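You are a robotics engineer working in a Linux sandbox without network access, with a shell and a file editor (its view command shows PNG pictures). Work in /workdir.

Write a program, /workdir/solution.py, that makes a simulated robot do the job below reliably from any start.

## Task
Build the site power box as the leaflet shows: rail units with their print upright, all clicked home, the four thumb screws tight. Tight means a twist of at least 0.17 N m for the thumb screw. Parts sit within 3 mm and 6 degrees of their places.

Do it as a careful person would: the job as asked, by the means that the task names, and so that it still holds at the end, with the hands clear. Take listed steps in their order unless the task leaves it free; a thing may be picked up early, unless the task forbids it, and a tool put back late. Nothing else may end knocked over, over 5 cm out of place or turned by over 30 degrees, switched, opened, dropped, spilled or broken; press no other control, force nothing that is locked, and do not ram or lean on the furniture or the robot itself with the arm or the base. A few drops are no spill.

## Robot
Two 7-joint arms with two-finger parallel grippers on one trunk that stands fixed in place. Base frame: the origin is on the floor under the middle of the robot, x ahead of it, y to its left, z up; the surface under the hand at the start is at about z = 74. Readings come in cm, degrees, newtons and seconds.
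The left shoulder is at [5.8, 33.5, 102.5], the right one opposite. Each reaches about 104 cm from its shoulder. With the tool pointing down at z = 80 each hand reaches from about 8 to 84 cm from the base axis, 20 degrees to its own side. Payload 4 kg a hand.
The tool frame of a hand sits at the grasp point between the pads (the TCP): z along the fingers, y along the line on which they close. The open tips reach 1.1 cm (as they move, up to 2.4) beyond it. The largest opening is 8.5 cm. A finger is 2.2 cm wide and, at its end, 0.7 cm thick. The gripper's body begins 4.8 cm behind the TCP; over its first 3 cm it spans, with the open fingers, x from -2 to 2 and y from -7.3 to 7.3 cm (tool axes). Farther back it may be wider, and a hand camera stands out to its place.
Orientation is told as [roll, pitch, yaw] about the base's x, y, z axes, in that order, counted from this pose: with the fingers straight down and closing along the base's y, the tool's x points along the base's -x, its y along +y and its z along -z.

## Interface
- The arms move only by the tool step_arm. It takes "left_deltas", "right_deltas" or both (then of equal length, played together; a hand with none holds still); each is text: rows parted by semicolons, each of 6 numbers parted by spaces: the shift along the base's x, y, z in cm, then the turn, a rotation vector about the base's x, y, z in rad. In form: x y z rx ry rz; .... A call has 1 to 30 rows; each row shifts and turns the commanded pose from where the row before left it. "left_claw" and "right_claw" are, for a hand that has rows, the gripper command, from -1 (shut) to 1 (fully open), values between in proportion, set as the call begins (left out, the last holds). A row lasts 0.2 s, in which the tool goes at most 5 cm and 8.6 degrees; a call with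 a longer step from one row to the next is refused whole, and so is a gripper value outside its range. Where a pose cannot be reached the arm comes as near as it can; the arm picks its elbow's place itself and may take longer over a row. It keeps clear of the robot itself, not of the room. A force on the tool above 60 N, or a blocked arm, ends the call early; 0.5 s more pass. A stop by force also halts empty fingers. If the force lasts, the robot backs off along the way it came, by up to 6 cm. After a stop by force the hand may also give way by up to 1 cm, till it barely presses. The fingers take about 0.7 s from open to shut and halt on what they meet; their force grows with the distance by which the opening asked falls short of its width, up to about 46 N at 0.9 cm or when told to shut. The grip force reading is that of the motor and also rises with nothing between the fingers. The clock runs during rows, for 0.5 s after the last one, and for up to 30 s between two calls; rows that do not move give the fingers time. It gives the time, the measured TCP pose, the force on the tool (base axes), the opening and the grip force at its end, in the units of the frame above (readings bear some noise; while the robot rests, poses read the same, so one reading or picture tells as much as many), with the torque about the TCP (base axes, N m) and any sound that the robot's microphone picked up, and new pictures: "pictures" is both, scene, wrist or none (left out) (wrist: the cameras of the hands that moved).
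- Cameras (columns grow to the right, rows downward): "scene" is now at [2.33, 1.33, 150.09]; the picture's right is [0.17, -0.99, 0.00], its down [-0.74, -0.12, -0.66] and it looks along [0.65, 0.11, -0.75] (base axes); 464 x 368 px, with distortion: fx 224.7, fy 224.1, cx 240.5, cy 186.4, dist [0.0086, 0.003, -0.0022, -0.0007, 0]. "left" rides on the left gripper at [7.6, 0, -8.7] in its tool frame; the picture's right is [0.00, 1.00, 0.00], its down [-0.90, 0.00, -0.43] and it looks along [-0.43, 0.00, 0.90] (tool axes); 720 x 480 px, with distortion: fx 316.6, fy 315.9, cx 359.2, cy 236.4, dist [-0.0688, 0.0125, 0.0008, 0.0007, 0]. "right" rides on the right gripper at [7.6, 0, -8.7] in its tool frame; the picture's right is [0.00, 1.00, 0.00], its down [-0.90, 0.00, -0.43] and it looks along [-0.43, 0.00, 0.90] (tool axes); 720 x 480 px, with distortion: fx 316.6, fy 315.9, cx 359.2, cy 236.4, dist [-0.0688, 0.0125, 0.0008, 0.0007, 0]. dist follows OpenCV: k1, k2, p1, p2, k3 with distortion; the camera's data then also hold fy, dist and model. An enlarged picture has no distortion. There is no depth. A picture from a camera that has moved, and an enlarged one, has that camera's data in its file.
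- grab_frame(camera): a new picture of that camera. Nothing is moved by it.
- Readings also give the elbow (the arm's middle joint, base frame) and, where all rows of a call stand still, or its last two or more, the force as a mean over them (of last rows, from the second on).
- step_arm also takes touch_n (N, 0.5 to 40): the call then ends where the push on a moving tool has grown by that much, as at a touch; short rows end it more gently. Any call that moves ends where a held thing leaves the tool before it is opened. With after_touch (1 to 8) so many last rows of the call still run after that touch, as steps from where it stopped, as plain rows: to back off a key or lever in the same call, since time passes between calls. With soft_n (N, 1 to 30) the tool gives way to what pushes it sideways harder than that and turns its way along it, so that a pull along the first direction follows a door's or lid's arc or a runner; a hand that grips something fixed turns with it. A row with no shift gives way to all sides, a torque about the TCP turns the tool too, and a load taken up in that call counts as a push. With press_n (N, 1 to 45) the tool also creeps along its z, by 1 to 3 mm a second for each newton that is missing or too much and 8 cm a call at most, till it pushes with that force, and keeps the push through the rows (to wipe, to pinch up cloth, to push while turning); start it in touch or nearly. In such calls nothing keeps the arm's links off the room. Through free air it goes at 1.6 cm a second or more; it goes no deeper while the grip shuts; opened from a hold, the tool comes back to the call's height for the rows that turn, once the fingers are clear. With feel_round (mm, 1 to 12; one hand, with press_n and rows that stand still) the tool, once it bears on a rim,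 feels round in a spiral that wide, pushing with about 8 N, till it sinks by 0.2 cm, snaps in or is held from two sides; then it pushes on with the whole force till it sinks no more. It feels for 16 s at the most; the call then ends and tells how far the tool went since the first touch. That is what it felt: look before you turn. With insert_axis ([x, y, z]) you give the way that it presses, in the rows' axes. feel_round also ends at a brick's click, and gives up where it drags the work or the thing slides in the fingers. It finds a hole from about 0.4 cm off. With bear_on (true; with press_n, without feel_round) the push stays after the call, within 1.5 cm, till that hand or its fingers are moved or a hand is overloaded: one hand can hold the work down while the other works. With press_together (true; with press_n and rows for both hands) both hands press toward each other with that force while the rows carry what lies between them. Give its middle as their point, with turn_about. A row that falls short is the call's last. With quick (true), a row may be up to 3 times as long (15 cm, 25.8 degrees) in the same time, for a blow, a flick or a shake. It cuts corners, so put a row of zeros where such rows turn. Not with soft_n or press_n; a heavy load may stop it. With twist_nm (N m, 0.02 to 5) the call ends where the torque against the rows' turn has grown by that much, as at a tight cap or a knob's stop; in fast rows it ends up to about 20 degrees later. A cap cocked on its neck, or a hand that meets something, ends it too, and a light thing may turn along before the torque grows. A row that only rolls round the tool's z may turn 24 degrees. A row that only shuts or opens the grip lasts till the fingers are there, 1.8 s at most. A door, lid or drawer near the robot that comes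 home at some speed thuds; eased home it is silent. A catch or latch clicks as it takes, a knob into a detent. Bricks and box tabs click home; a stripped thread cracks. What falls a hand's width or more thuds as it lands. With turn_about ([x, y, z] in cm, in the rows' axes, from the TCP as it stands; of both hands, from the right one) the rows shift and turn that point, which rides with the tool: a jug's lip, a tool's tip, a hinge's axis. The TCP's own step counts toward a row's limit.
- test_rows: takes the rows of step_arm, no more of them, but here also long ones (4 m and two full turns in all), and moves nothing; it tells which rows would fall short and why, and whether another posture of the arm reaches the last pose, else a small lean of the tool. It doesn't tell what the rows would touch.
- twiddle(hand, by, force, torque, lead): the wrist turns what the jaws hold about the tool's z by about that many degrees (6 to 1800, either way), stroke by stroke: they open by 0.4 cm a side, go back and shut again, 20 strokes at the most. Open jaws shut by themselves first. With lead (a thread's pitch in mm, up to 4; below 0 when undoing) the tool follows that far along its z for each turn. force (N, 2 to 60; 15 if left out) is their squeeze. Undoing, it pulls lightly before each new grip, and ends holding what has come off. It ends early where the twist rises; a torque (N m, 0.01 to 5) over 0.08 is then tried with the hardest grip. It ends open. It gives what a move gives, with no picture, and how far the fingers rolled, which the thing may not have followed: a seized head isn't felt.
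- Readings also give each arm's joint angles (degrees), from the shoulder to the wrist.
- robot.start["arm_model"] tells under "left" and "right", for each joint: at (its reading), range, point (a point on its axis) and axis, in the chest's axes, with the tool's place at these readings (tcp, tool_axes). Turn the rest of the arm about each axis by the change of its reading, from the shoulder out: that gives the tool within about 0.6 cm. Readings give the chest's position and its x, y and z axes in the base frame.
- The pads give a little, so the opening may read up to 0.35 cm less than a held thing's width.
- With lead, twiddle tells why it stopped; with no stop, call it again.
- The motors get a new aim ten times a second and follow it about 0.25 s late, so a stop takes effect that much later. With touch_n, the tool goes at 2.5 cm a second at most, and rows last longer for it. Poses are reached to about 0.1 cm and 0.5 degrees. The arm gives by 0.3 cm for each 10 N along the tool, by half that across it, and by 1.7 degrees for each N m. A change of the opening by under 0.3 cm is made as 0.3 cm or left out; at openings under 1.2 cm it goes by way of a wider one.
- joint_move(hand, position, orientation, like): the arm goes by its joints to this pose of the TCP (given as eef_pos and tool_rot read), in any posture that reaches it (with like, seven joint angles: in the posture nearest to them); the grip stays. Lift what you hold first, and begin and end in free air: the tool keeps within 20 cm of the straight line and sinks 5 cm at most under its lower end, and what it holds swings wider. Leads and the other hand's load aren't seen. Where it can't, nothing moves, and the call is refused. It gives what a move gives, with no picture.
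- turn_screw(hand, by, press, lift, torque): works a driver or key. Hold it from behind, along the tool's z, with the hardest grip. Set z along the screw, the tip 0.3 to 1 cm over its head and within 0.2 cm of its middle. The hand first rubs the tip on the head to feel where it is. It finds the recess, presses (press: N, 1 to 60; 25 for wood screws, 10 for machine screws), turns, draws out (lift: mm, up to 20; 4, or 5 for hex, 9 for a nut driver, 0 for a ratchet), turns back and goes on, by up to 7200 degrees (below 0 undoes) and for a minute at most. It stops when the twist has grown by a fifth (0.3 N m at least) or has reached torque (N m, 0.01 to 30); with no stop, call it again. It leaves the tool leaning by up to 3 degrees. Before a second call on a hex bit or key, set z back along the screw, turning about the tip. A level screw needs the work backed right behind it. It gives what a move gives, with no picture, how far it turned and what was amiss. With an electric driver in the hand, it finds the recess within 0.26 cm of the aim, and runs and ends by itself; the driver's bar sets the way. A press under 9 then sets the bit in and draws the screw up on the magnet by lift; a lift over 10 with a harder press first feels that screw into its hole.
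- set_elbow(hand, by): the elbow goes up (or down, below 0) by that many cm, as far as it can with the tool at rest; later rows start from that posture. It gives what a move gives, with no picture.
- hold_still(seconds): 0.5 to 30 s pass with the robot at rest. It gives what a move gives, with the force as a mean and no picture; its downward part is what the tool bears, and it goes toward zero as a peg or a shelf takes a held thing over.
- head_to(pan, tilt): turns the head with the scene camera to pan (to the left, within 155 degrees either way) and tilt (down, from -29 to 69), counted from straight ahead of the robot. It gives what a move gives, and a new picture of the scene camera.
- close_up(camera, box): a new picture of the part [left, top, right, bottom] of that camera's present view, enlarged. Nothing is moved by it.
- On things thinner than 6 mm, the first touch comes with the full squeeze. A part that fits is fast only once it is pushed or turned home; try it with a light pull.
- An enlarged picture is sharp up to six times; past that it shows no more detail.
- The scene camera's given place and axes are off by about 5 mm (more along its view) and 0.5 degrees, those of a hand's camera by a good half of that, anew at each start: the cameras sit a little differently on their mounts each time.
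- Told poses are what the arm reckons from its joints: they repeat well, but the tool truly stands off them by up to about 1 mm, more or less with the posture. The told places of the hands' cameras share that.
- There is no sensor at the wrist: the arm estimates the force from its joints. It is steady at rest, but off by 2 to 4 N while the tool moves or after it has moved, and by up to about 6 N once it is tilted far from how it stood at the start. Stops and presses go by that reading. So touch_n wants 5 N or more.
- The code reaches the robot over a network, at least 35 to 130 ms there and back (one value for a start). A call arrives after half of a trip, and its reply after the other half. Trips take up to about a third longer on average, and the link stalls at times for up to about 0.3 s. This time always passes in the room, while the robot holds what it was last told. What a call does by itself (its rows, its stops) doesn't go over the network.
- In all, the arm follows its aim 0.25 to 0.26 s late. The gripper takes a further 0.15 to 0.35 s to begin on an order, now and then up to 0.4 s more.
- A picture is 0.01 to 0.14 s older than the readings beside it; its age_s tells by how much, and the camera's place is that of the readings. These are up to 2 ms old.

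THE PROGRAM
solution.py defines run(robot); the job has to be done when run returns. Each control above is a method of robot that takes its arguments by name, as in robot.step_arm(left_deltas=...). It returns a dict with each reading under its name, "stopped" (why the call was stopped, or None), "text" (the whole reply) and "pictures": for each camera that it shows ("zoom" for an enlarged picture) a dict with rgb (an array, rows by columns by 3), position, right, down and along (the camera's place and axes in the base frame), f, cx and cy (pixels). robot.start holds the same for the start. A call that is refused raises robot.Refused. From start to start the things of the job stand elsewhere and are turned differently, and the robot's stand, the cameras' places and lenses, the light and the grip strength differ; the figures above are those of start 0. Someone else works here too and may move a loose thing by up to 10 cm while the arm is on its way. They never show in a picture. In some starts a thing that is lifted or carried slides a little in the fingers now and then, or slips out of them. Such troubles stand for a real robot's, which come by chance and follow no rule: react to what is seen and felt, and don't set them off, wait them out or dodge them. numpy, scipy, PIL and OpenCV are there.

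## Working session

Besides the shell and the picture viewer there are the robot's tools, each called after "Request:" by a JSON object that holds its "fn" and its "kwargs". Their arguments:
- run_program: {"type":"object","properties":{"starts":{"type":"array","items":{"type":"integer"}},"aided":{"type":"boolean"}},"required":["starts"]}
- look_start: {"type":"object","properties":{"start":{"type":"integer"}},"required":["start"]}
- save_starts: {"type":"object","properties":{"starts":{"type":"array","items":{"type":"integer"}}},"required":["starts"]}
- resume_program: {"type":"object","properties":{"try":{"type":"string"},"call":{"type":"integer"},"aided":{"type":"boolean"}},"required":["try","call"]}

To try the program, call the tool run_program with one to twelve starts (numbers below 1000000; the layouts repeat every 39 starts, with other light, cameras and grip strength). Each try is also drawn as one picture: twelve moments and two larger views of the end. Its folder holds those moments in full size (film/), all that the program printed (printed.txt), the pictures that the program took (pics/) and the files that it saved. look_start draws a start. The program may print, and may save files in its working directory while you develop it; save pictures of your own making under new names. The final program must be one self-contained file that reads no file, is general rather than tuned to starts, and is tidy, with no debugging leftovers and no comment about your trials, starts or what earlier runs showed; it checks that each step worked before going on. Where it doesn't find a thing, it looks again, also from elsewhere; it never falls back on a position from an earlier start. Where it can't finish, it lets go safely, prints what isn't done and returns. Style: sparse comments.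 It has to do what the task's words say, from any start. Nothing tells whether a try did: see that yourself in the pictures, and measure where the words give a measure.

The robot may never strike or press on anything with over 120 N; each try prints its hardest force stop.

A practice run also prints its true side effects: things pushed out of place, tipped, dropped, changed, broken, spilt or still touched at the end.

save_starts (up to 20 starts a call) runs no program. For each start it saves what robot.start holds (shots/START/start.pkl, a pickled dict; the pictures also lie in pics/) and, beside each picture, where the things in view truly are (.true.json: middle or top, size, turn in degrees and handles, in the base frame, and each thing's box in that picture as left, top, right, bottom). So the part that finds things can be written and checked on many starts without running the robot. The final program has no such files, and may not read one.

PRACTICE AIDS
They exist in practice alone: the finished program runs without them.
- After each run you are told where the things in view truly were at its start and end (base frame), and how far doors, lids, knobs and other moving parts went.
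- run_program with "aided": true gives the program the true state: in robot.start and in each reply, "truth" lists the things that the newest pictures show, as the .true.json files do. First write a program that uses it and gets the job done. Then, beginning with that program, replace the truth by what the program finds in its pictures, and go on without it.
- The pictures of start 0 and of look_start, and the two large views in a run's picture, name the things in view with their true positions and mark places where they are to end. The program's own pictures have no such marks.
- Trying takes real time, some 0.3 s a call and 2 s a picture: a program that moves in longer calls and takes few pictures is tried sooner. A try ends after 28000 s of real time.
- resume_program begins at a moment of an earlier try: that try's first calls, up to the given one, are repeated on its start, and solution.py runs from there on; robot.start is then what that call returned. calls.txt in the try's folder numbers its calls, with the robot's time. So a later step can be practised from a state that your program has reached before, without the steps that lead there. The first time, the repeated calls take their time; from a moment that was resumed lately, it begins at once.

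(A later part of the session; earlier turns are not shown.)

```bash
cd /workdir && cat src/20_sight.py
```

```text
# ---------------------------------------------------------------- seeing

def camera_pose(shot):
    u, _, v = np.linalg.svd(np.c_[shot["right"], shot["down"], shot["along"]])
    return pose(shot["position"], u @ v)


class Camera:
    """What has been learned about a hand's camera: its error on the mount and its colour balance."""

    def __init__(self):
        self.correction, self.gain = np.eye(4), np.ones(3, np.float32)

    def balance(self, pictures):
        pixels = np.vstack([p.rgb[::4, ::4].reshape(-1, 3) for p in pictures]) + 1.0
        hue = np.log(pixels[:, 1:] / pixels[:, :1])
        chosen = (hue[:, 0] > 0.12) & (hue[:, 0] < 0.7) & (np.abs(hue[:, 0] - hue[:, 1] - 0.08) < 0.25) & (pixels[:, 1] > 60)
        for _ in range(3):
            chosen = (np.linalg.norm(hue - np.median(hue[chosen], 0), axis=1) < 0.12) & (pixels[:, 1] > 60)
        self.gain = (TABLE_TINT / np.median(pixels[chosen], 0)).astype(np.float32)


class Picture:
    def __init__(self, shot, camera, tool, gap, shadow=0.25):
        self.rgb, self.camera, self.told, self.shadow = np.asarray(shot["rgb"]), camera, camera_pose(shot), shadow
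        self.focal, self.middle = shot["f"], np.array([shot["cx"], shot["cy"]])
        self.size = np.array(self.rgb.shape[1::-1])
        self.fingers = (finger_shape(round(gap, 1)), tool)

    @cached_property
    def colours(self):
        return opponent(np.where(self.rgb.min(-1, keepdims=True) > 245, 255, self.rgb * self.camera.gain).astype(np.float32))

    @property
    def pose(self):
        return self.told @ self.camera.correction

    @property
    def eye(self):
        return self.pose[:3, 3]

    def project(self, points):
        local = (points - self.eye) @ self.pose[:3, :3]
        return local[..., :2] / np.maximum(local[..., 2:], 1.0) * self.focal + self.middle

    def shows(self, points, margin=6):
        pixels = self.project(points)
        return np.all((pixels > margin) & (pixels < self.size - margin), -1) & ((points - self.eye) @ self.pose[:3, 2] > 4)

    def rays(self, pixels):
        return np.c_[(pixels - self.middle) / self.focal, np.ones(len(pixels))] @ self.pose[:3, :3].T

    def on_level(self, pixels, z):
        rays = self.rays(pixels)
        return self.eye + rays * ((z - self.eye[2]) / np.minimum(rays[:, 2:], -0.05))

    def sample(self, pixels):
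        pixels = np.float32(pixels)
        return cv2.remap(self.colours, pixels[..., 0], pixels[..., 1], cv2.INTER_LINEAR, borderMode=cv2.BORDER_REPLICATE)

    def suits(self, colour, material, normal, ray):
        """How well colours suit surfaces, allowing for the hand's shadow; glancing or downward faces may mirror anything."""
        mirroring = np.clip(np.maximum(0.45 - np.abs(np.sum(normal * unit(ray), -1)), -0.2 - normal[..., 2]) / 0.2, 0, 1) * (material > 0)
        plain = np.maximum(likeness(colour, material, normal[..., 2] > 0.75), self.shadow * likeness(colour, material, False))
        return np.maximum(plain, 0.3 * mirroring)

    def paint(self, image, shape, at, scale, offset=0.0, values=None):
        """Draws a shape into a scaled image, low solids first."""
        solids = [apply(at, points) for points in shape.solids]
        for k in np.argsort([points[:, 2].max() for points in solids]):
            corners = cv2.convexHull(np.int32((((self.project(solids[k]) + 0.5) * scale - 0.5) - offset) * 8))
            cv2.fillConvexPoly(image, corners, int(shape.material[k] + 1 if values is None else values[k]), shift=3)


class Edges:
    """Points on the edges of a thing as a picture should show them, each with the nearby edges that it does show."""

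    def __init__(self, thing, others, picture, reach):
        self.picture, eye, own = picture, picture.eye, thing.parts
        spacing = max(4 * np.linalg.norm(thing.centre - eye) / picture.focal, thing.kind.shape.radius / 45)
        found = [(at, *shape.outline(apply(inv(at), eye), spacing)) for shape, at in own]
        points = np.vstack([apply(at, p) for at, p, _ in found])
        along = np.vstack([d @ at[:3, :3].T for at, _, d in found])
        shown = picture.shows(points)
        points, along = points[shown], along[shown]
        across = unit(np.cross(along, points - eye))
        far = np.linalg.norm(points - eye, axis=1)
        aside = across * (1.5 * far / picture.focal)[:, None]
        sides = cast(own + others + [picture.fingers], eye, np.vstack([points - aside, points + aside]))
        depth, material, normal, owner = [v.reshape(2, len(points), *v.shape[1:]) for v in sides]
        mine = (owner >= 0) & (owner < len(own))
        crease = mine.all(0) & (material[0] == material[1])
        keep = (mine.any(0) & (depth.max(0) > 1 - 0.15 / far) & (mine | (depth > 1 - 0.15 / far)).all(0)
                & np.where(crease, np.sum(normal[0] * normal[1], 1) < 0.6, material[0] != material[1]))
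        keep &= ~(crease & (material[0] == BLACK))
        self.points, self.crease, self.count = points[keep], crease[keep], int(keep.sum())
        self.pixel = np.median(far) / picture.focal if self.count else 1.0
        if self.count:
            self.match(along[keep], across[keep], material[:, keep], normal[:, keep], mine[:, keep], reach)

    def match(self, along, across, material, facing, mine, reach):
        picture, pixels = self.picture, self.picture.project(self.points)
        tangent = unit(picture.project(self.points + 0.01 * along) - pixels)
        normal = tangent[:, ::-1] * (1, -1)
        normal *= np.sign(np.sum(normal * (picture.project(self.points + 0.01 * across) - pixels), 1))[:, None]
        self.slope = np.stack([np.sum((picture.project(self.points + 0.001 * e) - pixels) * normal, 1) for e in np.eye(3)], 1) * 1000
        half = int(np.clip(reach / self.pixel, 3, 70)) + 5
        steps = np.arange(-half, half + 1)
        line = pixels[:, None] + steps[:, None] * normal[:, None]
        profile = np.mean([picture.sample(line + k * tangent[:, None]) for k in (-2.4, -1.2, 0, 1.2, 2.4)], 0)
        rise = np.linalg.norm(gaussian_filter1d(profile, 1.1, axis=1, order=1) * (1, 0.55, 1.3), axis=-1)
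        colours, rays = gaussian_filter1d(profile, 0.8, axis=1), (self.points - picture.eye)[:, None]
        suits = [picture.suits(colours, m[:, None], n[:, None], rays) for m, n in zip(material, facing)]
        sides = []
        for k, shift in ((0, 1), (1, -1)):
            expected, opposite = [np.maximum(np.roll(suits[j], 2 * shift, 1), np.roll(suits[j], 4 * shift, 1)) for j in (k, 1 - k)]
            sides.append(np.where(mine[k][:, None], 0.1 + 0.9 * expected, np.maximum(expected, 0.6 - 0.5 * opposite)))
        weight = np.sqrt(sides[0] * sides[1]) ** 1.5 * np.clip((rise - 0.7) / (rise + 2), 0, 1)
        weight[(rise <= np.roll(rise, 1, 1)) | (rise < np.roll(rise, -1, 1)) | (np.abs(steps) > half - 4)] = 0
        best = np.argsort(-weight, axis=1)[:, :5]
        before, peak, after = [np.take_along_axis(np.roll(rise, k, 1), best, 1) for k in (1, 0, -1)]
        self.offsets = steps[best] + np.clip(0.5 * (before - after) / np.minimum(before - 2 * peak + after, -1e-6), -0.5, 0.5)
        self.weights = np.take_along_axis(weight, best, 1) * np.where(self.crease, 0.3, 1)[:, None]

    def jacobian(self, frame):
        return np.c_[self.slope @ frame[:3, :3], np.cross(self.points - frame[:3, 3], self.slope) @ frame[:3, :3]]

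    def pull(self, shift, blur):
        """For each point: where the picture wants it, and how firmly."""
        blur = max(blur / self.pixel, 0.7)
        shares = self.weights * np.exp(-((self.offsets - shift[:, None]) / blur) ** 2 / 2)
        total = shares.sum(1)
        firmness = total / (total + 0.15) / blur ** 2 / max(2.0, self.count / 60)
        return np.sum(shares * self.offsets, 1) / (total + 1e-9), firmness

    def support(self, slack=0.06):
        """The share of the outline that the picture bears out, and the number of points tried."""
        if not self.count or self.crease.all():
            return 0.0, 0
        near = self.weights * np.exp(-(self.offsets / max(slack / self.pixel, 1.3)) ** 2 / 2)
        return float(np.mean(np.minimum(near.max(1)[~self.crease] / 0.3, 1))), int(np.sum(~self.crease))


ON_TABLE = np.r_[2, 2, 0.004, np.radians([0.03, 0.03, 15])]
ANYHOW = np.r_[0.8, 0.8, 0.8, np.radians([12, 12, 12])]
NUDGED = ON_TABLE * (0.25, 0.25, 1, 1, 1, 0.4)
IN_HAND = np.r_[0.12, 0.05, 0.1, np.radians([0.4, 0.8, 0.4])]
SLID = IN_HAND * (2, 1, 4, 1, 7, 1)
SLIDES = [pose((0, 0, out), turn("y", degrees)) for out in (0, 0.8) for degrees in (0, -12, 12, -25, 25, -40, 40)]
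ROUGH, FINE = (0.6, 0.3, 0.14, 0.06, 0.03), (0.25, 0.1, 0.04, 0.02)


def fit(thing, pictures, others, spread=ON_TABLE, frame=None, blurs=ROUGH):
    """Moves a thing to where the pictures show its edges, as far as the spread about the frame allows."""
    start, state = thing.pose, np.zeros(6)
    frame = pose(thing.centre) if frame is None else frame
    for blur in blurs:
        views = [e for e in (Edges(thing, others, p, 2.5 * blur) for p in pictures) if e.count]
        jacobians, step = [e.jacobian(frame @ pose(state[:3])) for e in views], np.zeros(6)
        for sharpening in (1, 1, 0.8, 0.8, 0.6, 0.6):
            stiffness, force = np.diag(spread ** -2.0), -state / spread ** 2
            for e, j in zip(views, jacobians):
                wanted, firmness = e.pull(j @ step, blur * sharpening)
                stiffness, force = stiffness + j.T @ (j * firmness[:, None]), force + j.T @ (firmness * wanted)
            step = np.linalg.solve(stiffness, force)
        state += step
        thing.pose = frame @ twist(state) @ inv(frame) @ start


def support(thing, pictures, others, slack=0.06):
    shares, counts = np.array([Edges(thing, others, p, 3 * slack).support(slack) for p in pictures]).T
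    return shares @ counts / max(counts.sum(), 1), int(counts.sum())


def covering(thing, picture, count, border=0.0):
    """About count pixels over a thing's box in a picture, and the area that each stands for."""
    corners = picture.project(apply(thing.pose, thing.kind.shape.corners))
    low, high = corners.min(0) - border * np.ptp(corners, axis=0), corners.max(0) + border * np.ptp(corners, axis=0)
    step = np.sqrt(np.prod(high - low) / count)
    return grid(*[np.arange(a, b, step) for a, b in zip(low, high)]), (step * np.linalg.norm(thing.centre - picture.eye) / picture.focal) ** 2


def compare(thing, others, picture, pixels):
    """At each pixel: the material expected, how well the colour suits it, and whether the thing itself should show."""
    rays = picture.rays(pixels)
    _, material, normal, owner = cast(thing.parts + others + [picture.fingers], picture.eye, picture.eye + 20 * rays)
    inside = np.all((pixels > 3) & (pixels < picture.size - 4), -1)
    suits = picture.suits(picture.sample(pixels[None])[0], material, normal, rays)
    return material, suits * inside, inside & (owner >= 0) & (owner < len(thing.parts))


def exposure(thing, picture, others):
    """The share of a thing that a picture should show."""
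    if not picture.shows(apply(thing.pose, thing.kind.shape.corners), -100).any():
        return 0.0
    pixels, _ = covering(thing, picture, 300)
    whole = cast(thing.parts, picture.eye, picture.eye + 20 * picture.rays(pixels))[3] >= 0
    return compare(thing, others, picture, pixels)[2].sum() / max(whole.sum(), 1)


def judge(thing, pictures, others, slack=0.1):
    """How well outline and colours in the pictures bear out a thing's pose, from 0 to 1."""
    found = [compare(thing, others, p, covering(thing, p, 400)[0]) for p in pictures]
    suits = np.concatenate([np.minimum(suits[shown] / 0.4, 1) for _, suits, shown in found])
    return support(thing, pictures, others, slack)[0] * np.sqrt(suits.sum() / max(len(suits), 1))


def refit(thing, pictures, others, near, far, frame=None, changes=(np.eye(4),)):
    """Fits within the near spread; if that is doubtful and a wider fit from a changed pose is clearly better, takes that."""
    def explained(candidate):
        return sum(np.minimum(compare(candidate, others, p, around)[1], 0.4).mean() for p, around in zip(pictures, pixels)) / 0.4

    start, frame = thing.pose, pose(thing.centre) if frame is None else frame
    fit(thing, pictures, others, near, frame, FINE)
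    merit = judge(thing, pictures, others)
    if merit < 0.82:
        pixels = [covering(thing, p, 1500, 0.2)[0] for p in pictures]
        best = merit + 3 * explained(thing) + 0.15
        for change in changes:
            trial = thing.copy(frame @ change @ inv(frame) @ start)
            fit(trial, pictures, others, far, frame)
            found = judge(trial, pictures, others)
            if found > max(merit, 0.5) and (score := found + 3 * explained(trial)) > best:
                thing.pose, best, merit = trial.pose, score, found
    return merit


def orient(thing, pictures, others):
    """Turns a thing to the one of its lookalike poses whose lever, dot or holes show; tells whether one clearly does."""
    if len(thing.kind.alike) <= len(thing.kind.same):
        return True
    twins = [thing.copy(thing.pose @ by) for by in thing.kind.alike]
    scores = np.zeros(len(twins))
    for picture in pictures:
        pixels, area = covering(thing, picture, 6000)
        materials, suits, _ = map(np.array, zip(*[compare(twin, others, picture, pixels) for twin in twins]))
        marks = np.isin(materials, thing.kind.marks).any(0) & (materials != materials[0]).any(0)
        scores += np.minimum(suits[:, marks] / 0.4, 1).sum(1) * area
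    clear = bool(scores.max() - np.sort(scores)[-2] > 0.15)
    if clear:
        thing.pose = twins[scores.argmax()].pose
    return clear


def calibrate(pictures, things, others):
    """Finds the cameras' errors on their mounts from several views of things on the table."""
    cameras = list(dict.fromkeys(p.camera for p in pictures))
    mount_error, arm_error = np.r_[[0.35] * 3, [0.006] * 3], np.r_[[0.04] * 3, [0.0006] * 3]
    unknowns = cameras + pictures + things
    spread = np.concatenate([mount_error] * len(cameras) + [arm_error] * len(pictures) + [ON_TABLE] * len(things))
    starts = [c.correction for c in cameras] + [p.told for p in pictures] + [t.pose for t in things]
    frames, state = {t: pose(t.centre) for t in things}, np.zeros(len(spread))
    for blur in (0.7, 0.45, 0.25, 0.12, 0.06, 0.03):
        views, step = [], np.zeros(len(spread))
        for picture, thing in itertools.product(pictures, things):
            if picture.shows(thing.centre, -100):
                e = Edges(thing, others + [part for t in things if t is not thing for part in t.parts], picture, 2.5 * blur)
                if e.count:
                    columns = np.concatenate([6 * unknowns.index(u) + np.arange(6) for u in (picture.camera, picture, thing)])
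                    views.append((e, columns, np.c_[-np.tile(e.jacobian(picture.pose), 2), e.jacobian(frames[thing])]))
        for sharpening in (1, 1, 0.8, 0.6):
            stiffness, force = np.diag(spread ** -2.0), -state / spread ** 2
            for e, columns, j in views:
                wanted, firmness = e.pull(j @ step[columns], blur * sharpening)
                stiffness[np.ix_(columns, columns)] += j.T @ (j * firmness[:, None])
                force[columns] += j.T @ (firmness * wanted)
            step = np.linalg.solve(stiffness, force)
        state += step
        for unknown, start, six in zip(unknowns, starts, state.reshape(-1, 6)):
            if unknown in cameras:
                unknown.correction = start @ twist(six)
            elif unknown in pictures:
                unknown.told = start @ twist(six)
            else:
                unknown.pose = unknown.kind.settled(frames[unknown] @ twist(six) @ inv(frames[unknown]) @ start)


class Search:
    """Matches a kind's outline and colours against the parts of a picture that nothing known explains."""

    def __init__(self, kind, picture, known, table):
        self.kind, self.picture, shape = kind, picture, kind.shape
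        self.cell = max(0.16, shape.radius / 32)
        self.scale = min(1.0, (picture.eye[2] - TABLE_Z) / picture.focal / self.cell)
        colours = cv2.resize(picture.colours, None, fx=self.scale, fy=self.scale, interpolation=cv2.INTER_AREA)
        taken = np.zeros(colours.shape[:2], np.uint8)
        for other, at in known + [picture.fingers]:
            if picture.shows(apply(at, other.corners), -300).any():
                layer = np.zeros_like(taken)
                picture.paint(layer, other, at, self.scale)
                taken |= layer
        pixels = grid(np.arange(taken.shape[0]), np.arange(taken.shape[1]))[:, ::-1]
        self.places = picture.on_level((pixels + 0.5) / self.scale - 0.5, TABLE_Z + min(shape.centre[2], 2)).reshape(*taken.shape, 3)
        self.free = free = (taken == 0) & np.all(np.abs(self.places[..., :2] - table) < TABLE_HALF - 0.3, -1)
        self.bare = bare = likeness(colours, 0, False)
        self.materials = list(dict.fromkeys([kind.colour, *shape.material[~shape.hollow]]))
        suits = [np.maximum(likeness(colours, m), 0.6 * likeness(colours, m, False)) for m in self.materials]
        suits = [s ** 4 / (s ** 3 + bare ** 3 + 1e-9) for s in suits]
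        self.gains = [np.float32((1.25 * s - 0.25 - 0.7 * bare * (1 - s)) * free) for s in suits]
        self.own = np.float32(suits[0] * free)

    def spots(self, count=4):
        """Likely middles, as (amount of the kind's colour, cell)."""
        size = max(self.kind.shape.radius * 0.35, 0.6) / self.cell
        amount = cv2.GaussianBlur(self.own, (0, 0), size, borderType=cv2.BORDER_CONSTANT)
        rows, columns = np.nonzero((amount >= cv2.dilate(amount, np.ones((int(size) * 2 + 1,) * 2))) & (amount > 0.04))
        return sorted(((amount[r, c], (r, c)) for r, c in zip(rows, columns)), reverse=True)[:count]

    def best(self, cell):
        """The best pose near a cell for each way of lying, as (score, pose)."""
        picture, shape, results = self.picture, self.kind.shape, []
        room = int(shape.radius * 0.75 / self.cell) + 3
        ring = np.ones((2 * int(0.6 / self.cell + 1) + 1,) * 2, np.uint8)
        for rest in self.kind.rests[self.kind is SCREW:]:
            turns = spaced(0, 360, min(15, 50 / shape.radius + 1))[:-1]
            level = apply(rest, shape.centre)[2]
            middle = picture.on_level((np.array([cell[::-1]]) + 0.5) / self.scale - 0.5, level)[0]
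            poses = pose(middle * (1, 1, 0), turn("z", turns)) @ rest
            pixels = (picture.project(apply(poses, shape.corners)).reshape(-1, 2) + 0.5) * self.scale - 0.5
            low = np.maximum(pixels.min(0), -200).astype(int) - len(ring)
            width, height = np.minimum(pixels.max(0), np.add(self.own.shape[::-1], 200)).astype(int) + len(ring) - low
            shift = np.float32([[1, 0, room - low[0]], [0, 1, room - low[1]]])
            windows = [cv2.warpAffine(g, shift, (width + 2 * room, height + 2 * room)) for g in self.gains + [self.own]]
            trials = []
            for at in poses:
                labels = np.zeros((height, width), np.uint8)
                picture.paint(labels, shape, at, self.scale, low)
                body = np.uint8(labels > 0)
                masks = [labels == m + 1 for m in self.materials] + [-0.7 * (cv2.dilate(body, ring) - body)]
                scores = sum(cv2.matchTemplate(w, np.float32(m), cv2.TM_CCORR) for w, m in zip(windows, masks))
                _, score, _, place = cv2.minMaxLoc(scores)
                there = picture.on_level(picture.project(middle)[None] + np.subtract(place, room) / self.scale, level)[0]
                trials.append((score * self.cell ** 2, pose(there - middle) @ at))
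            results.append(max(trials, key=lambda trial: trial[0]))
        return results


class Evidence:
    """For each pixel of some pictures: how much better a kind's materials explain it than the things known."""
    STEP = 4

    def __init__(self, kind, pictures, known, table):
        self.kind, self.pictures, self.maps = kind, pictures, []
        for picture in pictures:
            size = picture.size // self.STEP
            colours = cv2.resize(picture.colours[:size[1] * self.STEP, :size[0] * self.STEP], tuple(size), interpolation=cv2.INTER_AREA)
            rays = picture.rays((grid(np.arange(size[1]), np.arange(size[0]))[:, ::-1] + 0.5) * self.STEP - 0.5)
            chunks = [cast(known + [picture.fingers], picture.eye, picture.eye + 20 * part) for part in np.array_split(rays, 8)]
            depth, material, normal, owner = [np.concatenate(v).reshape(*size[::-1], *v[0].shape[1:]) for v in zip(*chunks)]
            rays = rays.reshape(normal.shape)
            beyond = (owner < 0) & np.any(np.abs((picture.eye + 20 * depth[..., None] * rays)[..., :2] - table) > TABLE_HALF - 0.4, -1)
            brightest = np.full(len(MATERIALS), 255.0)
            for m in np.unique(material[material != BLACK]):
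                brightest[m] = 1.1 * np.percentile(colours[material == m, 0], 75)
            usual = 0
            for shift in ((0, 0), (0, 1), (0, -1), (1, 0), (-1, 0)):
                m, n = np.roll(material, shift, (0, 1)), np.roll(normal, shift, (0, 1))
                glare = np.maximum(colours[..., 0] / brightest[m] - 1, 0) / 0.12
                usual = np.maximum(usual, picture.suits(colours, m, n, rays) * np.exp(-glare ** 2 / 2))
            usual = np.maximum(usual, beyond * likeness(colours, MATERIALS.index("steel"), False))
            gains = np.zeros((len(MATERIALS), *size[::-1]), np.float32)
            for m in set(kind.shape.material) - {-1}:
                gains[m] = np.log((np.maximum(likeness(colours, m), 0.6 * likeness(colours, m, False)) + 0.1) / (usual + 0.1))
            self.maps.append((gains, np.float32(20 * depth)))

    def lookup(self, picture, points, depth):
        """The cells of points in a picture, and whether nothing known hides them there."""
        local = apply(np.float32(inv(picture.pose)), points).astype(np.float32)
        cells = (local[..., :2] / np.maximum(local[..., 2:], 1) * picture.focal + picture.middle + 0.5) / self.STEP
        columns, rows = [np.clip(cells[..., k], 0, depth.shape[1 - k] - 1).astype(int) for k in (0, 1)]
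        return rows, columns, (np.abs(cells[..., 0] - columns) < 1) & (np.abs(cells[..., 1] - rows) < 1) & (local[..., 2] < depth[rows, columns] + 0.6)

    def scores(self, poses, count=250):
        points, material, normal = self.kind.shape.surface(count)
        placed, total = apply(poses, points), 0
        for picture, (gains, depth) in zip(self.pictures, self.maps):
            rows, columns, shown = self.lookup(picture, placed, depth)
            facing = unit(apply(inv(poses), picture.eye[None])[:, 0] - self.kind.shape.centre) @ normal.T
            total += np.mean(gains[material, rows, columns] * shown * np.maximum(facing, 0), 1)
        return total

    def spots(self, around, relief, count):
        """The places near a point at which most of the kind's colour goes unexplained, as (amount, place)."""
        amounts, shape = 0, self.kind.shape
        places = around + grid(spaced(-24, 24, 0.6), spaced(-24, 24, 0.6), [0])
        places[:, 2] = relief.under(places, 0) + min(shape.centre[2], 2)
        for picture, (gains, depth) in zip(self.pictures, self.maps):
            size = 0.4 * shape.radius * picture.focal / self.STEP / np.linalg.norm(places.mean(0) - picture.eye)
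            rows, columns, shown = self.lookup(picture, places, depth)
            amounts += np.sqrt(cv2.GaussianBlur(np.maximum(gains[self.kind.colour], 0), (0, 0), size)[rows, columns] * shown)
        amounts *= np.exp(-(np.linalg.norm((places - around)[:, :2], axis=1) / 32) ** 2)
        for _ in range(count):
            yield amounts.max() / len(self.pictures), (best := places[amounts.argmax()])
            amounts *= np.linalg.norm(places - best, axis=1) > 1.3 * shape.radius

    def poses(self, spot, relief):
        """Likely poses near a spot, as (score, pose): some with any turn, and one for each side that may be down."""
        sides = np.concatenate([turn("x", (0, 90, 180, 270)), turn("y", (90, 270))])
        found = self.breed(spot, relief, Rotation.random(3000, 0).as_matrix(), np.ones(3), 40, 4)
        return found + [best for side in sides for best in self.breed(spot, relief, turn("z", np.arange(0, 360, 0.7)) @ side, (0.2, 0.2, 1), 8, 1)]

    def breed(self, spot, relief, turns, freedom, width, count):
        """Improves poses that rest on the relief by random changes, keeping unlike ones."""
        shape, random = self.kind.shape, np.random.default_rng(0)
        middles = spot + 0.25 * shape.radius * random.normal(size=(len(turns), 3))
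        points = apply(pose(middles - turns @ shape.centre, turns), shape.surface(250)[0])
        middles[:, 2] += np.percentile(relief.under(points, 0) - points[..., 2], 97, axis=1)
        for spread in (0.3, 0.25, 0.2, 0.15, 0.1, 0.07, 0.05, 0):
            poses = pose(middles - turns @ shape.centre, turns)
            points = apply(poses, shape.surface(250)[0])
            sunk = relief.under(points, 0) - points[..., 2]
            scores = self.scores(poses) - 2 * np.clip(sunk - 0.3, 0, 1).mean(1) - 0.1 * np.maximum(-0.3 - sunk.max(1), 0)
            kept, open_ = [], np.ones(len(poses), bool)
            while len(kept) < (width if spread else count) and open_.any():
                kept.append(k := np.flatnonzero(open_)[scores[open_].argmax()])
                open_ &= (np.linalg.norm(middles - middles[k], axis=1) > (spread or 0.3) * shape.radius) | (angle(turns, turns[k]) > (100 * spread or 25))
            parents = np.r_[kept, np.repeat(kept, np.linspace(40, 10, len(kept)).astype(int))]
            steps = spread * random.normal(size=(2, len(parents), 3)) * (np.arange(len(parents)) >= len(kept))[:, None]
            turns, middles = spin(steps[0] * freedom) @ turns[parents], middles[parents] + 0.4 * shape.radius * steps[1]
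        return list(zip(scores[kept], poses[kept]))
```

```bash
cd /workdir && cat src/30_scene.py src/35_room.py
```

```text
# ---------------------------------------------------------------- the table and what is on it

LARGE = [[CASE], [COVER], [STRIP]]
SMALL = [OUTLETS + RAIL_UNITS, [BUSBAR, GLAND], [WINDOW], [SCREW]]
SURE, CONVINCING, BELIED = 0.72, 0.55, 0.4
UNSEEN = Shape([block("black", 3, 3, (0, 0.3))])


def table_middle(shot):
    """Finds the teal table top in the head camera's picture."""
    xs, ys = np.arange(0, 141.0), np.arange(-110, 111.0)
    points = apply(inv(camera_pose(shot)), grid(xs, ys, [TABLE_Z]))
    lens = np.array([[shot["f"], 0, shot["cx"]], [0, shot["fy"], shot["cy"]], [0, 0, 1.0]])
    pixels = cv2.projectPoints(points, np.zeros(3), np.zeros(3), lens, np.array(shot["dist"], float))[0]
    light = np.log(cv2.remap(np.asarray(shot["rgb"]), np.float32(pixels.reshape(len(xs), len(ys), 2)), None, cv2.INTER_LINEAR) + 5.0)
    hue = light[..., 1:] - light[..., :1]
    sample = hue[35:95, 60:170].reshape(-1, 2)
    sample = sample[(sample[:, 0] > 0.12) & (sample[:, 0] > sample[:, 1] - 0.15)]
    teal = np.exp(-(np.linalg.norm(hue - np.median(sample[sample[:, 1] > np.median(sample[:, 1])], 0), axis=-1) / 0.15) ** 4)
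    cover = cv2.boxFilter(teal, -1, tuple(int(v) for v in 2 * TABLE_HALF[::-1]), borderType=cv2.BORDER_CONSTANT)
    i, j = np.unravel_index(cover.argmax(), cover.shape)
    return np.array([xs[i], ys[j]]) - 0.5


class Scene:
    """What is believed about the things on the table."""

    def __init__(self, table):
        self.table, self.case, self.blocked = table, Thing(CASE), []
        self.things = [self.case, Thing(LEAFLET), Thing(STRIP)] + [Thing(kind) for kind, _ in STEPS]

    @property
    def known(self):
        return [t for t in self.things if t.pose is not None]

    @property
    def lost(self):
        return [t for t in self.things if t.pose is None]

    def parts(self, *but):
        return [part for t in self.known if t not in but for part in t.parts]

    def relief(self, *but):
        doubtful = [part for t in self.lost if t.former is not None for part in t.copy(t.former).parts]
        return Relief(self.table, self.parts(*but) + doubtful + self.blocked)

    def block(self, place):
        """Keeps away from a place at which something unseen was felt."""
        self.blocked.append((UNSEEN, pose(np.r_[place[:2, 3], TABLE_Z])))

    def align(self, pictures):
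        """Corrects the table's middle by where the pictures show its edges."""
        offsets = spaced(-6, 6, 0.2)
        for axis in (0, 1):
            rim = grid(*[(-half, half) if k == axis else spaced(6 - half, half - 6, 2) for k, half in enumerate(TABLE_HALF)], [0])
            along, scores = np.eye(3)[axis], 0
            points = np.r_[self.table, TABLE_Z] + rim + offsets[:, None, None] * along
            for picture in pictures:
                for reach in (-0.6, -0.2, 0.2, 0.6):
                    bare = likeness(picture.sample(picture.project(points + reach * np.sign(rim) * along)), 0)
                    scores -= np.sign(reach) * np.sum(bare * picture.shows(points, 15), 1)
            self.table[axis] += offsets[scores.argmax()]

    def find_leaflet(self, pictures):
        """The leaflet stands on the far half of the table and faces the robot."""
        places = np.r_[self.table, TABLE_Z] + grid(spaced(0, 25, 0.7), spaced(-40, 40, 1.0), [0])
        poses, evidence = pose(places, turn("z", -90)), Evidence(LEAFLET, pictures, self.parts(), self.table)
        leaflet = next(t for t in self.things if t.kind is LEAFLET)
        leaflet.pose = poses[np.concatenate([evidence.scores(part, 1500) for part in np.array_split(poses, 10)]).argmax()]
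        fit(leaflet, pictures, self.parts(leaflet), blurs=(1.0, *ROUGH))
        leaflet.merit = judge(leaflet, pictures, self.parts(leaflet))

    def guesses(self, kind, count, pictures, single):
        """Fitted poses of a kind among what the pictures leave unexplained, as (merit, thing)."""
        known, chosen, results = self.parts(), [], []
        seated, looks = self.case.seated * (kind is CASE), kind
        if seated:
            solids = kind.solids + [moved(solid, seat) for part, seat in seated for solid in part.solids]
            looks = Kind(kind.name, solids, colour="yellow" if COVER in dict(seated) else "floor")
        searches = [Search(looks, picture, known, self.table) for picture in pictures]
        spots = [(amount * (1 - 0.4 * np.abs(2 * np.divide(cell, s.own.shape) - 1).max() ** 4), k, cell)
                 for k, s in enumerate(searches) for amount, cell in s.spots(count + 3)]
        for _, k, cell in sorted(spots, reverse=True):
            place = searches[k].places[cell]
            if len(chosen) < 2 * count + 3 and sum(np.linalg.norm(place - other) < 0.7 * kind.shape.radius for other in chosen) < 2:
                chosen.append(place)
                for score, at in searches[k].best(cell):
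                    guess = Thing(kind, at)
                    guess.seated = seated
                    inward = np.min(TABLE_HALF - np.abs(guess.centre[:2] - self.table))
                    if score > 0 and inward > -0.5:
                        fit(guess, [pictures[k]], known)
                        shares = [exposure(guess, p, known) if p is pictures[k] or not single else 0 for p in pictures]
                        views = [p for p, share in zip(pictures, shares) if share > 0.3]
                        if views:
                            fit(guess, views, known, blurs=FINE)
                            likely = min(1, 0.4 + max(shares)) * (0.7 if guess.pose[2, 2] < -0.9 else 1) * (0.8 if inward < 1 else 1)
                            results.append((judge(guess, views, known) * likely, guess))
        return results

    def search(self, pictures, groups=(*LARGE, *SMALL), single=False, levels=(SURE, CONVINCING, CONVINCING)):
        """Looks for lost things on the table, large ones first, and takes the most convincing guesses first."""
        for group, least in itertools.product(groups, levels):
            wanted = [t.kind for t in self.lost if t.kind in group]
            guesses = [g for kind in dict.fromkeys(wanted) for g in self.guesses(kind, wanted.count(kind), pictures, single)]
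            for merit, guess in sorted(guesses, key=lambda g: -g[0]):
                thing = next((t for t in self.lost if t.kind is guess.kind), None)
                if thing and merit > least * guess.kind.plainness and not any(guess.overlaps(t) for t in self.known):
                    thing.astray, thing.trust, thing.merit = False, 1, merit
                    self.accept(thing, guess.pose, pictures)

    def trace(self, thing, pictures, around):
        """Where near a place the pictures hint at a lost thing."""
        known = self.parts()
        amount, spot = next(Evidence(thing.kind, pictures, known, self.table).spots(around, Relief(self.table, known), 1))
        return spot if amount > 0.7 and thing.kind.shape.radius < 10 else around

    def hunt(self, thing, pictures, around):
        """Looks near a place for a lost thing in any pose, also on top of others."""
        kind, known = thing.kind, self.parts()
        relief, evidence = Relief(self.table, known), Evidence(kind, pictures, known, self.table)
        spots = list(evidence.spots(around, relief, 3))
        found = [candidate for amount, spot in spots if amount >= 0.6 * spots[0][0] for candidate in evidence.poses(spot, relief)]
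        starts = [at for _, at in sorted(found, key=lambda candidate: -candidate[0])[:12]]
        if self.case.pose is not None:
            starts += [raised(self.case.pose @ pose(place), 0.4) for wanted, place in STEPS[len(self.case.seated):][:1] if wanted is kind]
        guesses = [Thing(kind, at) for at in starts]
        for guess in guesses:
            fit(guess, pictures, known, ANYHOW)
        guesses += [guess.copy(guess.pose @ pose(2 * kind.shape.centre * Z, turn("x", 180))) for guess in guesses if kind in (GLAND, WINDOW)]
        poses, merits = np.array([guess.pose for guess in guesses]), np.array([judge(guess, pictures, known) for guess in guesses])
        scores = evidence.scores(poses, 1000)
        merits *= (scores > 0.02) & (apply(poses, kind.shape.corners)[..., 2].min(1) > TABLE_Z - 0.5)
        best = np.argmax(merits + 0.5 * scores / max(scores.max(), 0.1) + 0.02 * poses[:, 2, 2])
        thing.merit, thing.score = merits[best], scores[best]
        if merits[best] > CONVINCING * kind.plainness:
            thing.astray, thing.trust = not kind.at_rest(poses[best]), 1
            self.accept(thing, poses[best], pictures)

    def recheck(self, pictures):
        """Takes back lost things that are still where they were; they are less readily doubted again."""
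        for thing in self.lost:
            trial, others = thing.copy(thing.former), self.parts()
            if thing.former is not None and (views := [p for p in pictures if exposure(trial, p, others) > 0.4]):
                thing.merit = self.refit(trial, views, others)
                if thing.merit > CONVINCING * thing.kind.plainness:
                    thing.trust += 1
                    self.accept(thing, trial.pose, views)

    def confirm(self, picture, focus, carried=()):
        """Refits the things near a point that the picture shows; those that it belies are lost."""
        for thing in self.known:
            if thing.kind is LEAFLET or np.linalg.norm(thing.centre - focus) > 13 + thing.kind.shape.radius:
                continue
            trial, others = thing.copy(thing.pose), self.parts(thing) + list(carried)
            share = exposure(thing, picture, others) * (2 if thing.kind.shape.radius > 10 else 1)
            if share > 0.35:
                thing.merit = self.refit(trial, [picture], others)
                if thing.merit * thing.trust < BELIED * thing.kind.plainness * min(1, share + 0.2):
                    self.lose(thing)
                elif share > 0.5 or thing is self.case:
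                    self.accept(thing, trial.pose, [picture], carried)
            elif share > 0.08 and thing is self.case:
                fit(trial, [picture], others, NUDGED * (0.3, 0.3, 1, 1, 1, 0.05), blurs=FINE)
                thing.put(trial.pose)

    @staticmethod
    def refit(thing, pictures, others):
        return refit(thing, pictures, others, *((ANYHOW / 5, ANYHOW / 2) if thing.astray else (NUDGED, NUDGED)))

    def accept(self, thing, at, pictures, carried=()):
        thing.put(at)
        thing.oriented |= orient(thing, [p for p in pictures if p.shows(thing.centre)], self.parts(thing) + list(carried))
        thing.put(thing.pose)

    def lose(self, thing, gone=False):
        """Gives up a thing's pose; unless it is known to be gone from there, that pose is checked again first."""
        thing.last, thing.former, thing.pose = thing.centre, None if gone else thing.pose, None
        thing.oriented = len(thing.kind.alike) <= len(thing.kind.same)

    def strangers(self, picture, carried=()):
        """Places on the table where the picture shows something unexplained."""
        search = Search(SCREW, picture, self.parts() + list(carried), self.table)
        inside = np.all(np.abs(search.places[..., :2] - self.table) < TABLE_HALF - 3, -1)
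        odd = cv2.erode(np.uint8(search.free & inside & (search.bare < 0.02)), np.ones((6, 6)), borderValue=0)
        count, _, stats, middles = cv2.connectedComponentsWithStats(odd)
        return [search.places[int(row), int(column)] for (column, row), size in zip(middles[1:], stats[1:, 4]) if size > 25]


# ---------------------------------------------------------------- room to move, ways to hold

class Relief:
    """The height of the table and of all that stands on it, grown by several margins."""
    CELL = 0.125
    MARGINS = (0.125, 0.5, 1.25, 2.0)

    def __init__(self, table, parts):
        self.origin = table - TABLE_HALF
        heights = np.full((2 * TABLE_HALF / self.CELL).astype(int), TABLE_Z, np.float32)
        for shape, at in parts:
            for index in np.flatnonzero(~shape.hollow):
                cells = (apply(at, shape.solids[index])[:, :2] - self.origin) / self.CELL
                low, high = np.clip([cells.min(0), cells.max(0) + 2], 0, heights.shape).astype(int)
                window = heights[low[0]:high[0], low[1]:high[1]]
                if window.size:
                    inside = cv2.fillConvexPoly(np.zeros(window.shape, np.uint8), cv2.convexHull(np.int32((cells - low)[:, ::-1] * 8)), 1, shift=3)
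                    xs, ys = [self.origin[k] + self.CELL * np.arange(low[k], high[k]) for k in (0, 1)]
                    tops = [-(a * xs[:, None] + b * ys + d) / c for a, b, c, d in shape.planes[shape.owner == index] @ inv(at) if c > 0.3]
                    np.maximum(window, np.min(tops, 0) * inside, out=window)
        widths = [2 * round(margin / self.CELL) + 1 for margin in self.MARGINS]
        kernels = [cv2.getStructuringElement(cv2.MORPH_ELLIPSE if w < 30 else cv2.MORPH_RECT, (w, w)) for w in widths]
        self.levels = [cv2.dilate(heights, kernel) + margin for kernel, margin in zip(kernels, self.MARGINS)]

    def under(self, points, level):
        cells = np.clip(((points[..., :2] - self.origin) / self.CELL + 0.5).astype(int), 0, np.subtract(self.levels[0].shape, 1))
        return self.levels[level][cells[..., 0], cells[..., 1]]

    def brink(self, poses):
        """By how much poses are too near the table's edge for a part that may fall and tumble there."""
        return np.maximum(20 - np.min(TABLE_HALF - np.abs(poses[..., :2, 3] - self.origin - TABLE_HALF), -1), 0)

    def lacking(self, poses, points, level):
        """How much higher each pose has to be for its points to be clear."""
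        points = apply(poses, points)
        return (self.under(points, level) - points[..., 2]).max(-1)


@lru_cache(64)
def hand_points(shut, opening):
    tips, links, body = hand_boxes(shut, opening)
    tips = box_points(tips, 0.4)
    return tips[(tips[:, 2] > fingertip(shut) - 0.7) | (np.abs(tips[:, 0]) > 0.74)], box_points(links, 1.1), box_points(body, 2.5)


@lru_cache(64)
def bulk_points(kind):
    corners = kind.shape.corners
    return box_points([np.transpose([corners.min(0), corners.max(0)])], 2.0)


def has_room(tools, widths, openings, relief, give=0.0):
    """Whether the hand, opened for a grasp, is clear of the relief at each tool pose."""
    result = np.zeros(len(tools), bool)
    widths, openings = np.broadcast_to(widths, len(tools)), np.broadcast_to(openings, len(tools))
    for width, opening in set(zip(widths, openings)):
        rest = np.flatnonzero((widths == width) & (openings == opening))
        for level, points in enumerate(hand_points(width, opening)):
            rest = rest[relief.lacking(tools[rest], points, level) < give]
        result[rest] = True
    return result


class Grasp(NamedTuple):
    """A tool pose in a part's frame, with the gaps shut and open; grasps of one family differ only in their place."""
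    tool: np.ndarray
    width: float
    opening: float
    cost: float
    family: int


class Grasps(list):
    """The ways to hold a kind; the spare holds are for awkward cases."""

    def __init__(self, kind, spare):
        super().__init__()
        for width, half, (bottom, top), frame, (least, most), extra in [*kind.holds, *kind.spare * spare]:
            face = grid(spaced(-half, half, 0.15), [0], spaced(bottom, top, 0.15))
            tips, links, body = hand_boxes(width + 0.3, width + 0.3)
            edges = np.vstack([box_points(tips, 0.55) * (1.12, 1, 1), box_points(links, 1.0), box_points(body[1:3], 1.5)])
            reach = min(half + 0.8, 4)
            places = grid(spaced(-reach, reach, 0.15 if half < 3 else 0.8), [0], np.arange(top + 0.1, bottom - 1.2, -0.15))
            leans = spaced(-most, most, 7.5 if spare else 15)
            for lean, flip in itertools.product(leans[np.abs(leans) >= least], (0, 180)):
                tools = backed(pose(places, turn("y", lean) @ turn("z", flip) @ DOWN), fingertip(width))
                local = apply(inv(tools), face) - (0, 0, fingertip(width))
                touching = (np.abs(local[..., 0]) < 1.1) & (local[..., 2] < 0) & (local[..., 2] > -3.5)
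                area = touching.mean(1) * 2 * half * (top - bottom)
                middle = touching @ face / np.maximum(touching.sum(1), 1)[:, None]
                off_centre = np.abs(np.sum(touching * local[..., 0], 1)) / np.maximum(touching.sum(1), 1)
                deep = np.sum(touching * -local[..., 2], 1) / np.maximum(touching.sum(1), 1)
                full = min(2 * half, 2.2) * min(top - bottom, 2.0)
                cost = (0.8 * np.maximum(full / (area + 1e-3), 1) + (middle[:, 0] / max(half / 3, 1)) ** 2 + 2 * off_centre ** 2
                        + np.maximum(deep - 1.3, 0))
                tools, spots, deep, cost = frame @ tools[cost < 5], places[cost < 5], deep[cost < 5], cost[cost < 5] + extra
                points, family = apply(tools, edges), len(self)
                inside = np.all((points > kind.shape.corners.min(0) - 0.2) & (points < kind.shape.corners.max(0) + 0.2), -1)
                if inside.any():
                    inside[inside] = kind.shape.clearance(points[inside]) < 0.12
                free = np.flatnonzero(~inside.any(1))
                free = free[np.argsort((cost + 0.02 * np.abs(deep - 0.5))[free])]
                for k in free[np.union1d(*[np.unique(spots[free, axis], return_index=True)[1] for axis in (0, 2)])]:
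                    self += [Grasp(tools[k], width, min(width + room, WIDEST), cost[k] + tight, family) for room, tight in ((1.1, 0), (0.55, 1.5))]
        self.tools, self.widths, self.openings, self.costs, self.families = map(np.array, zip(*self))


grasps_of = lru_cache(None)(Grasps)


def tilt(tools):
    return np.degrees(np.arccos(np.clip(-tools[..., 2, 2], -1, 1)))
```

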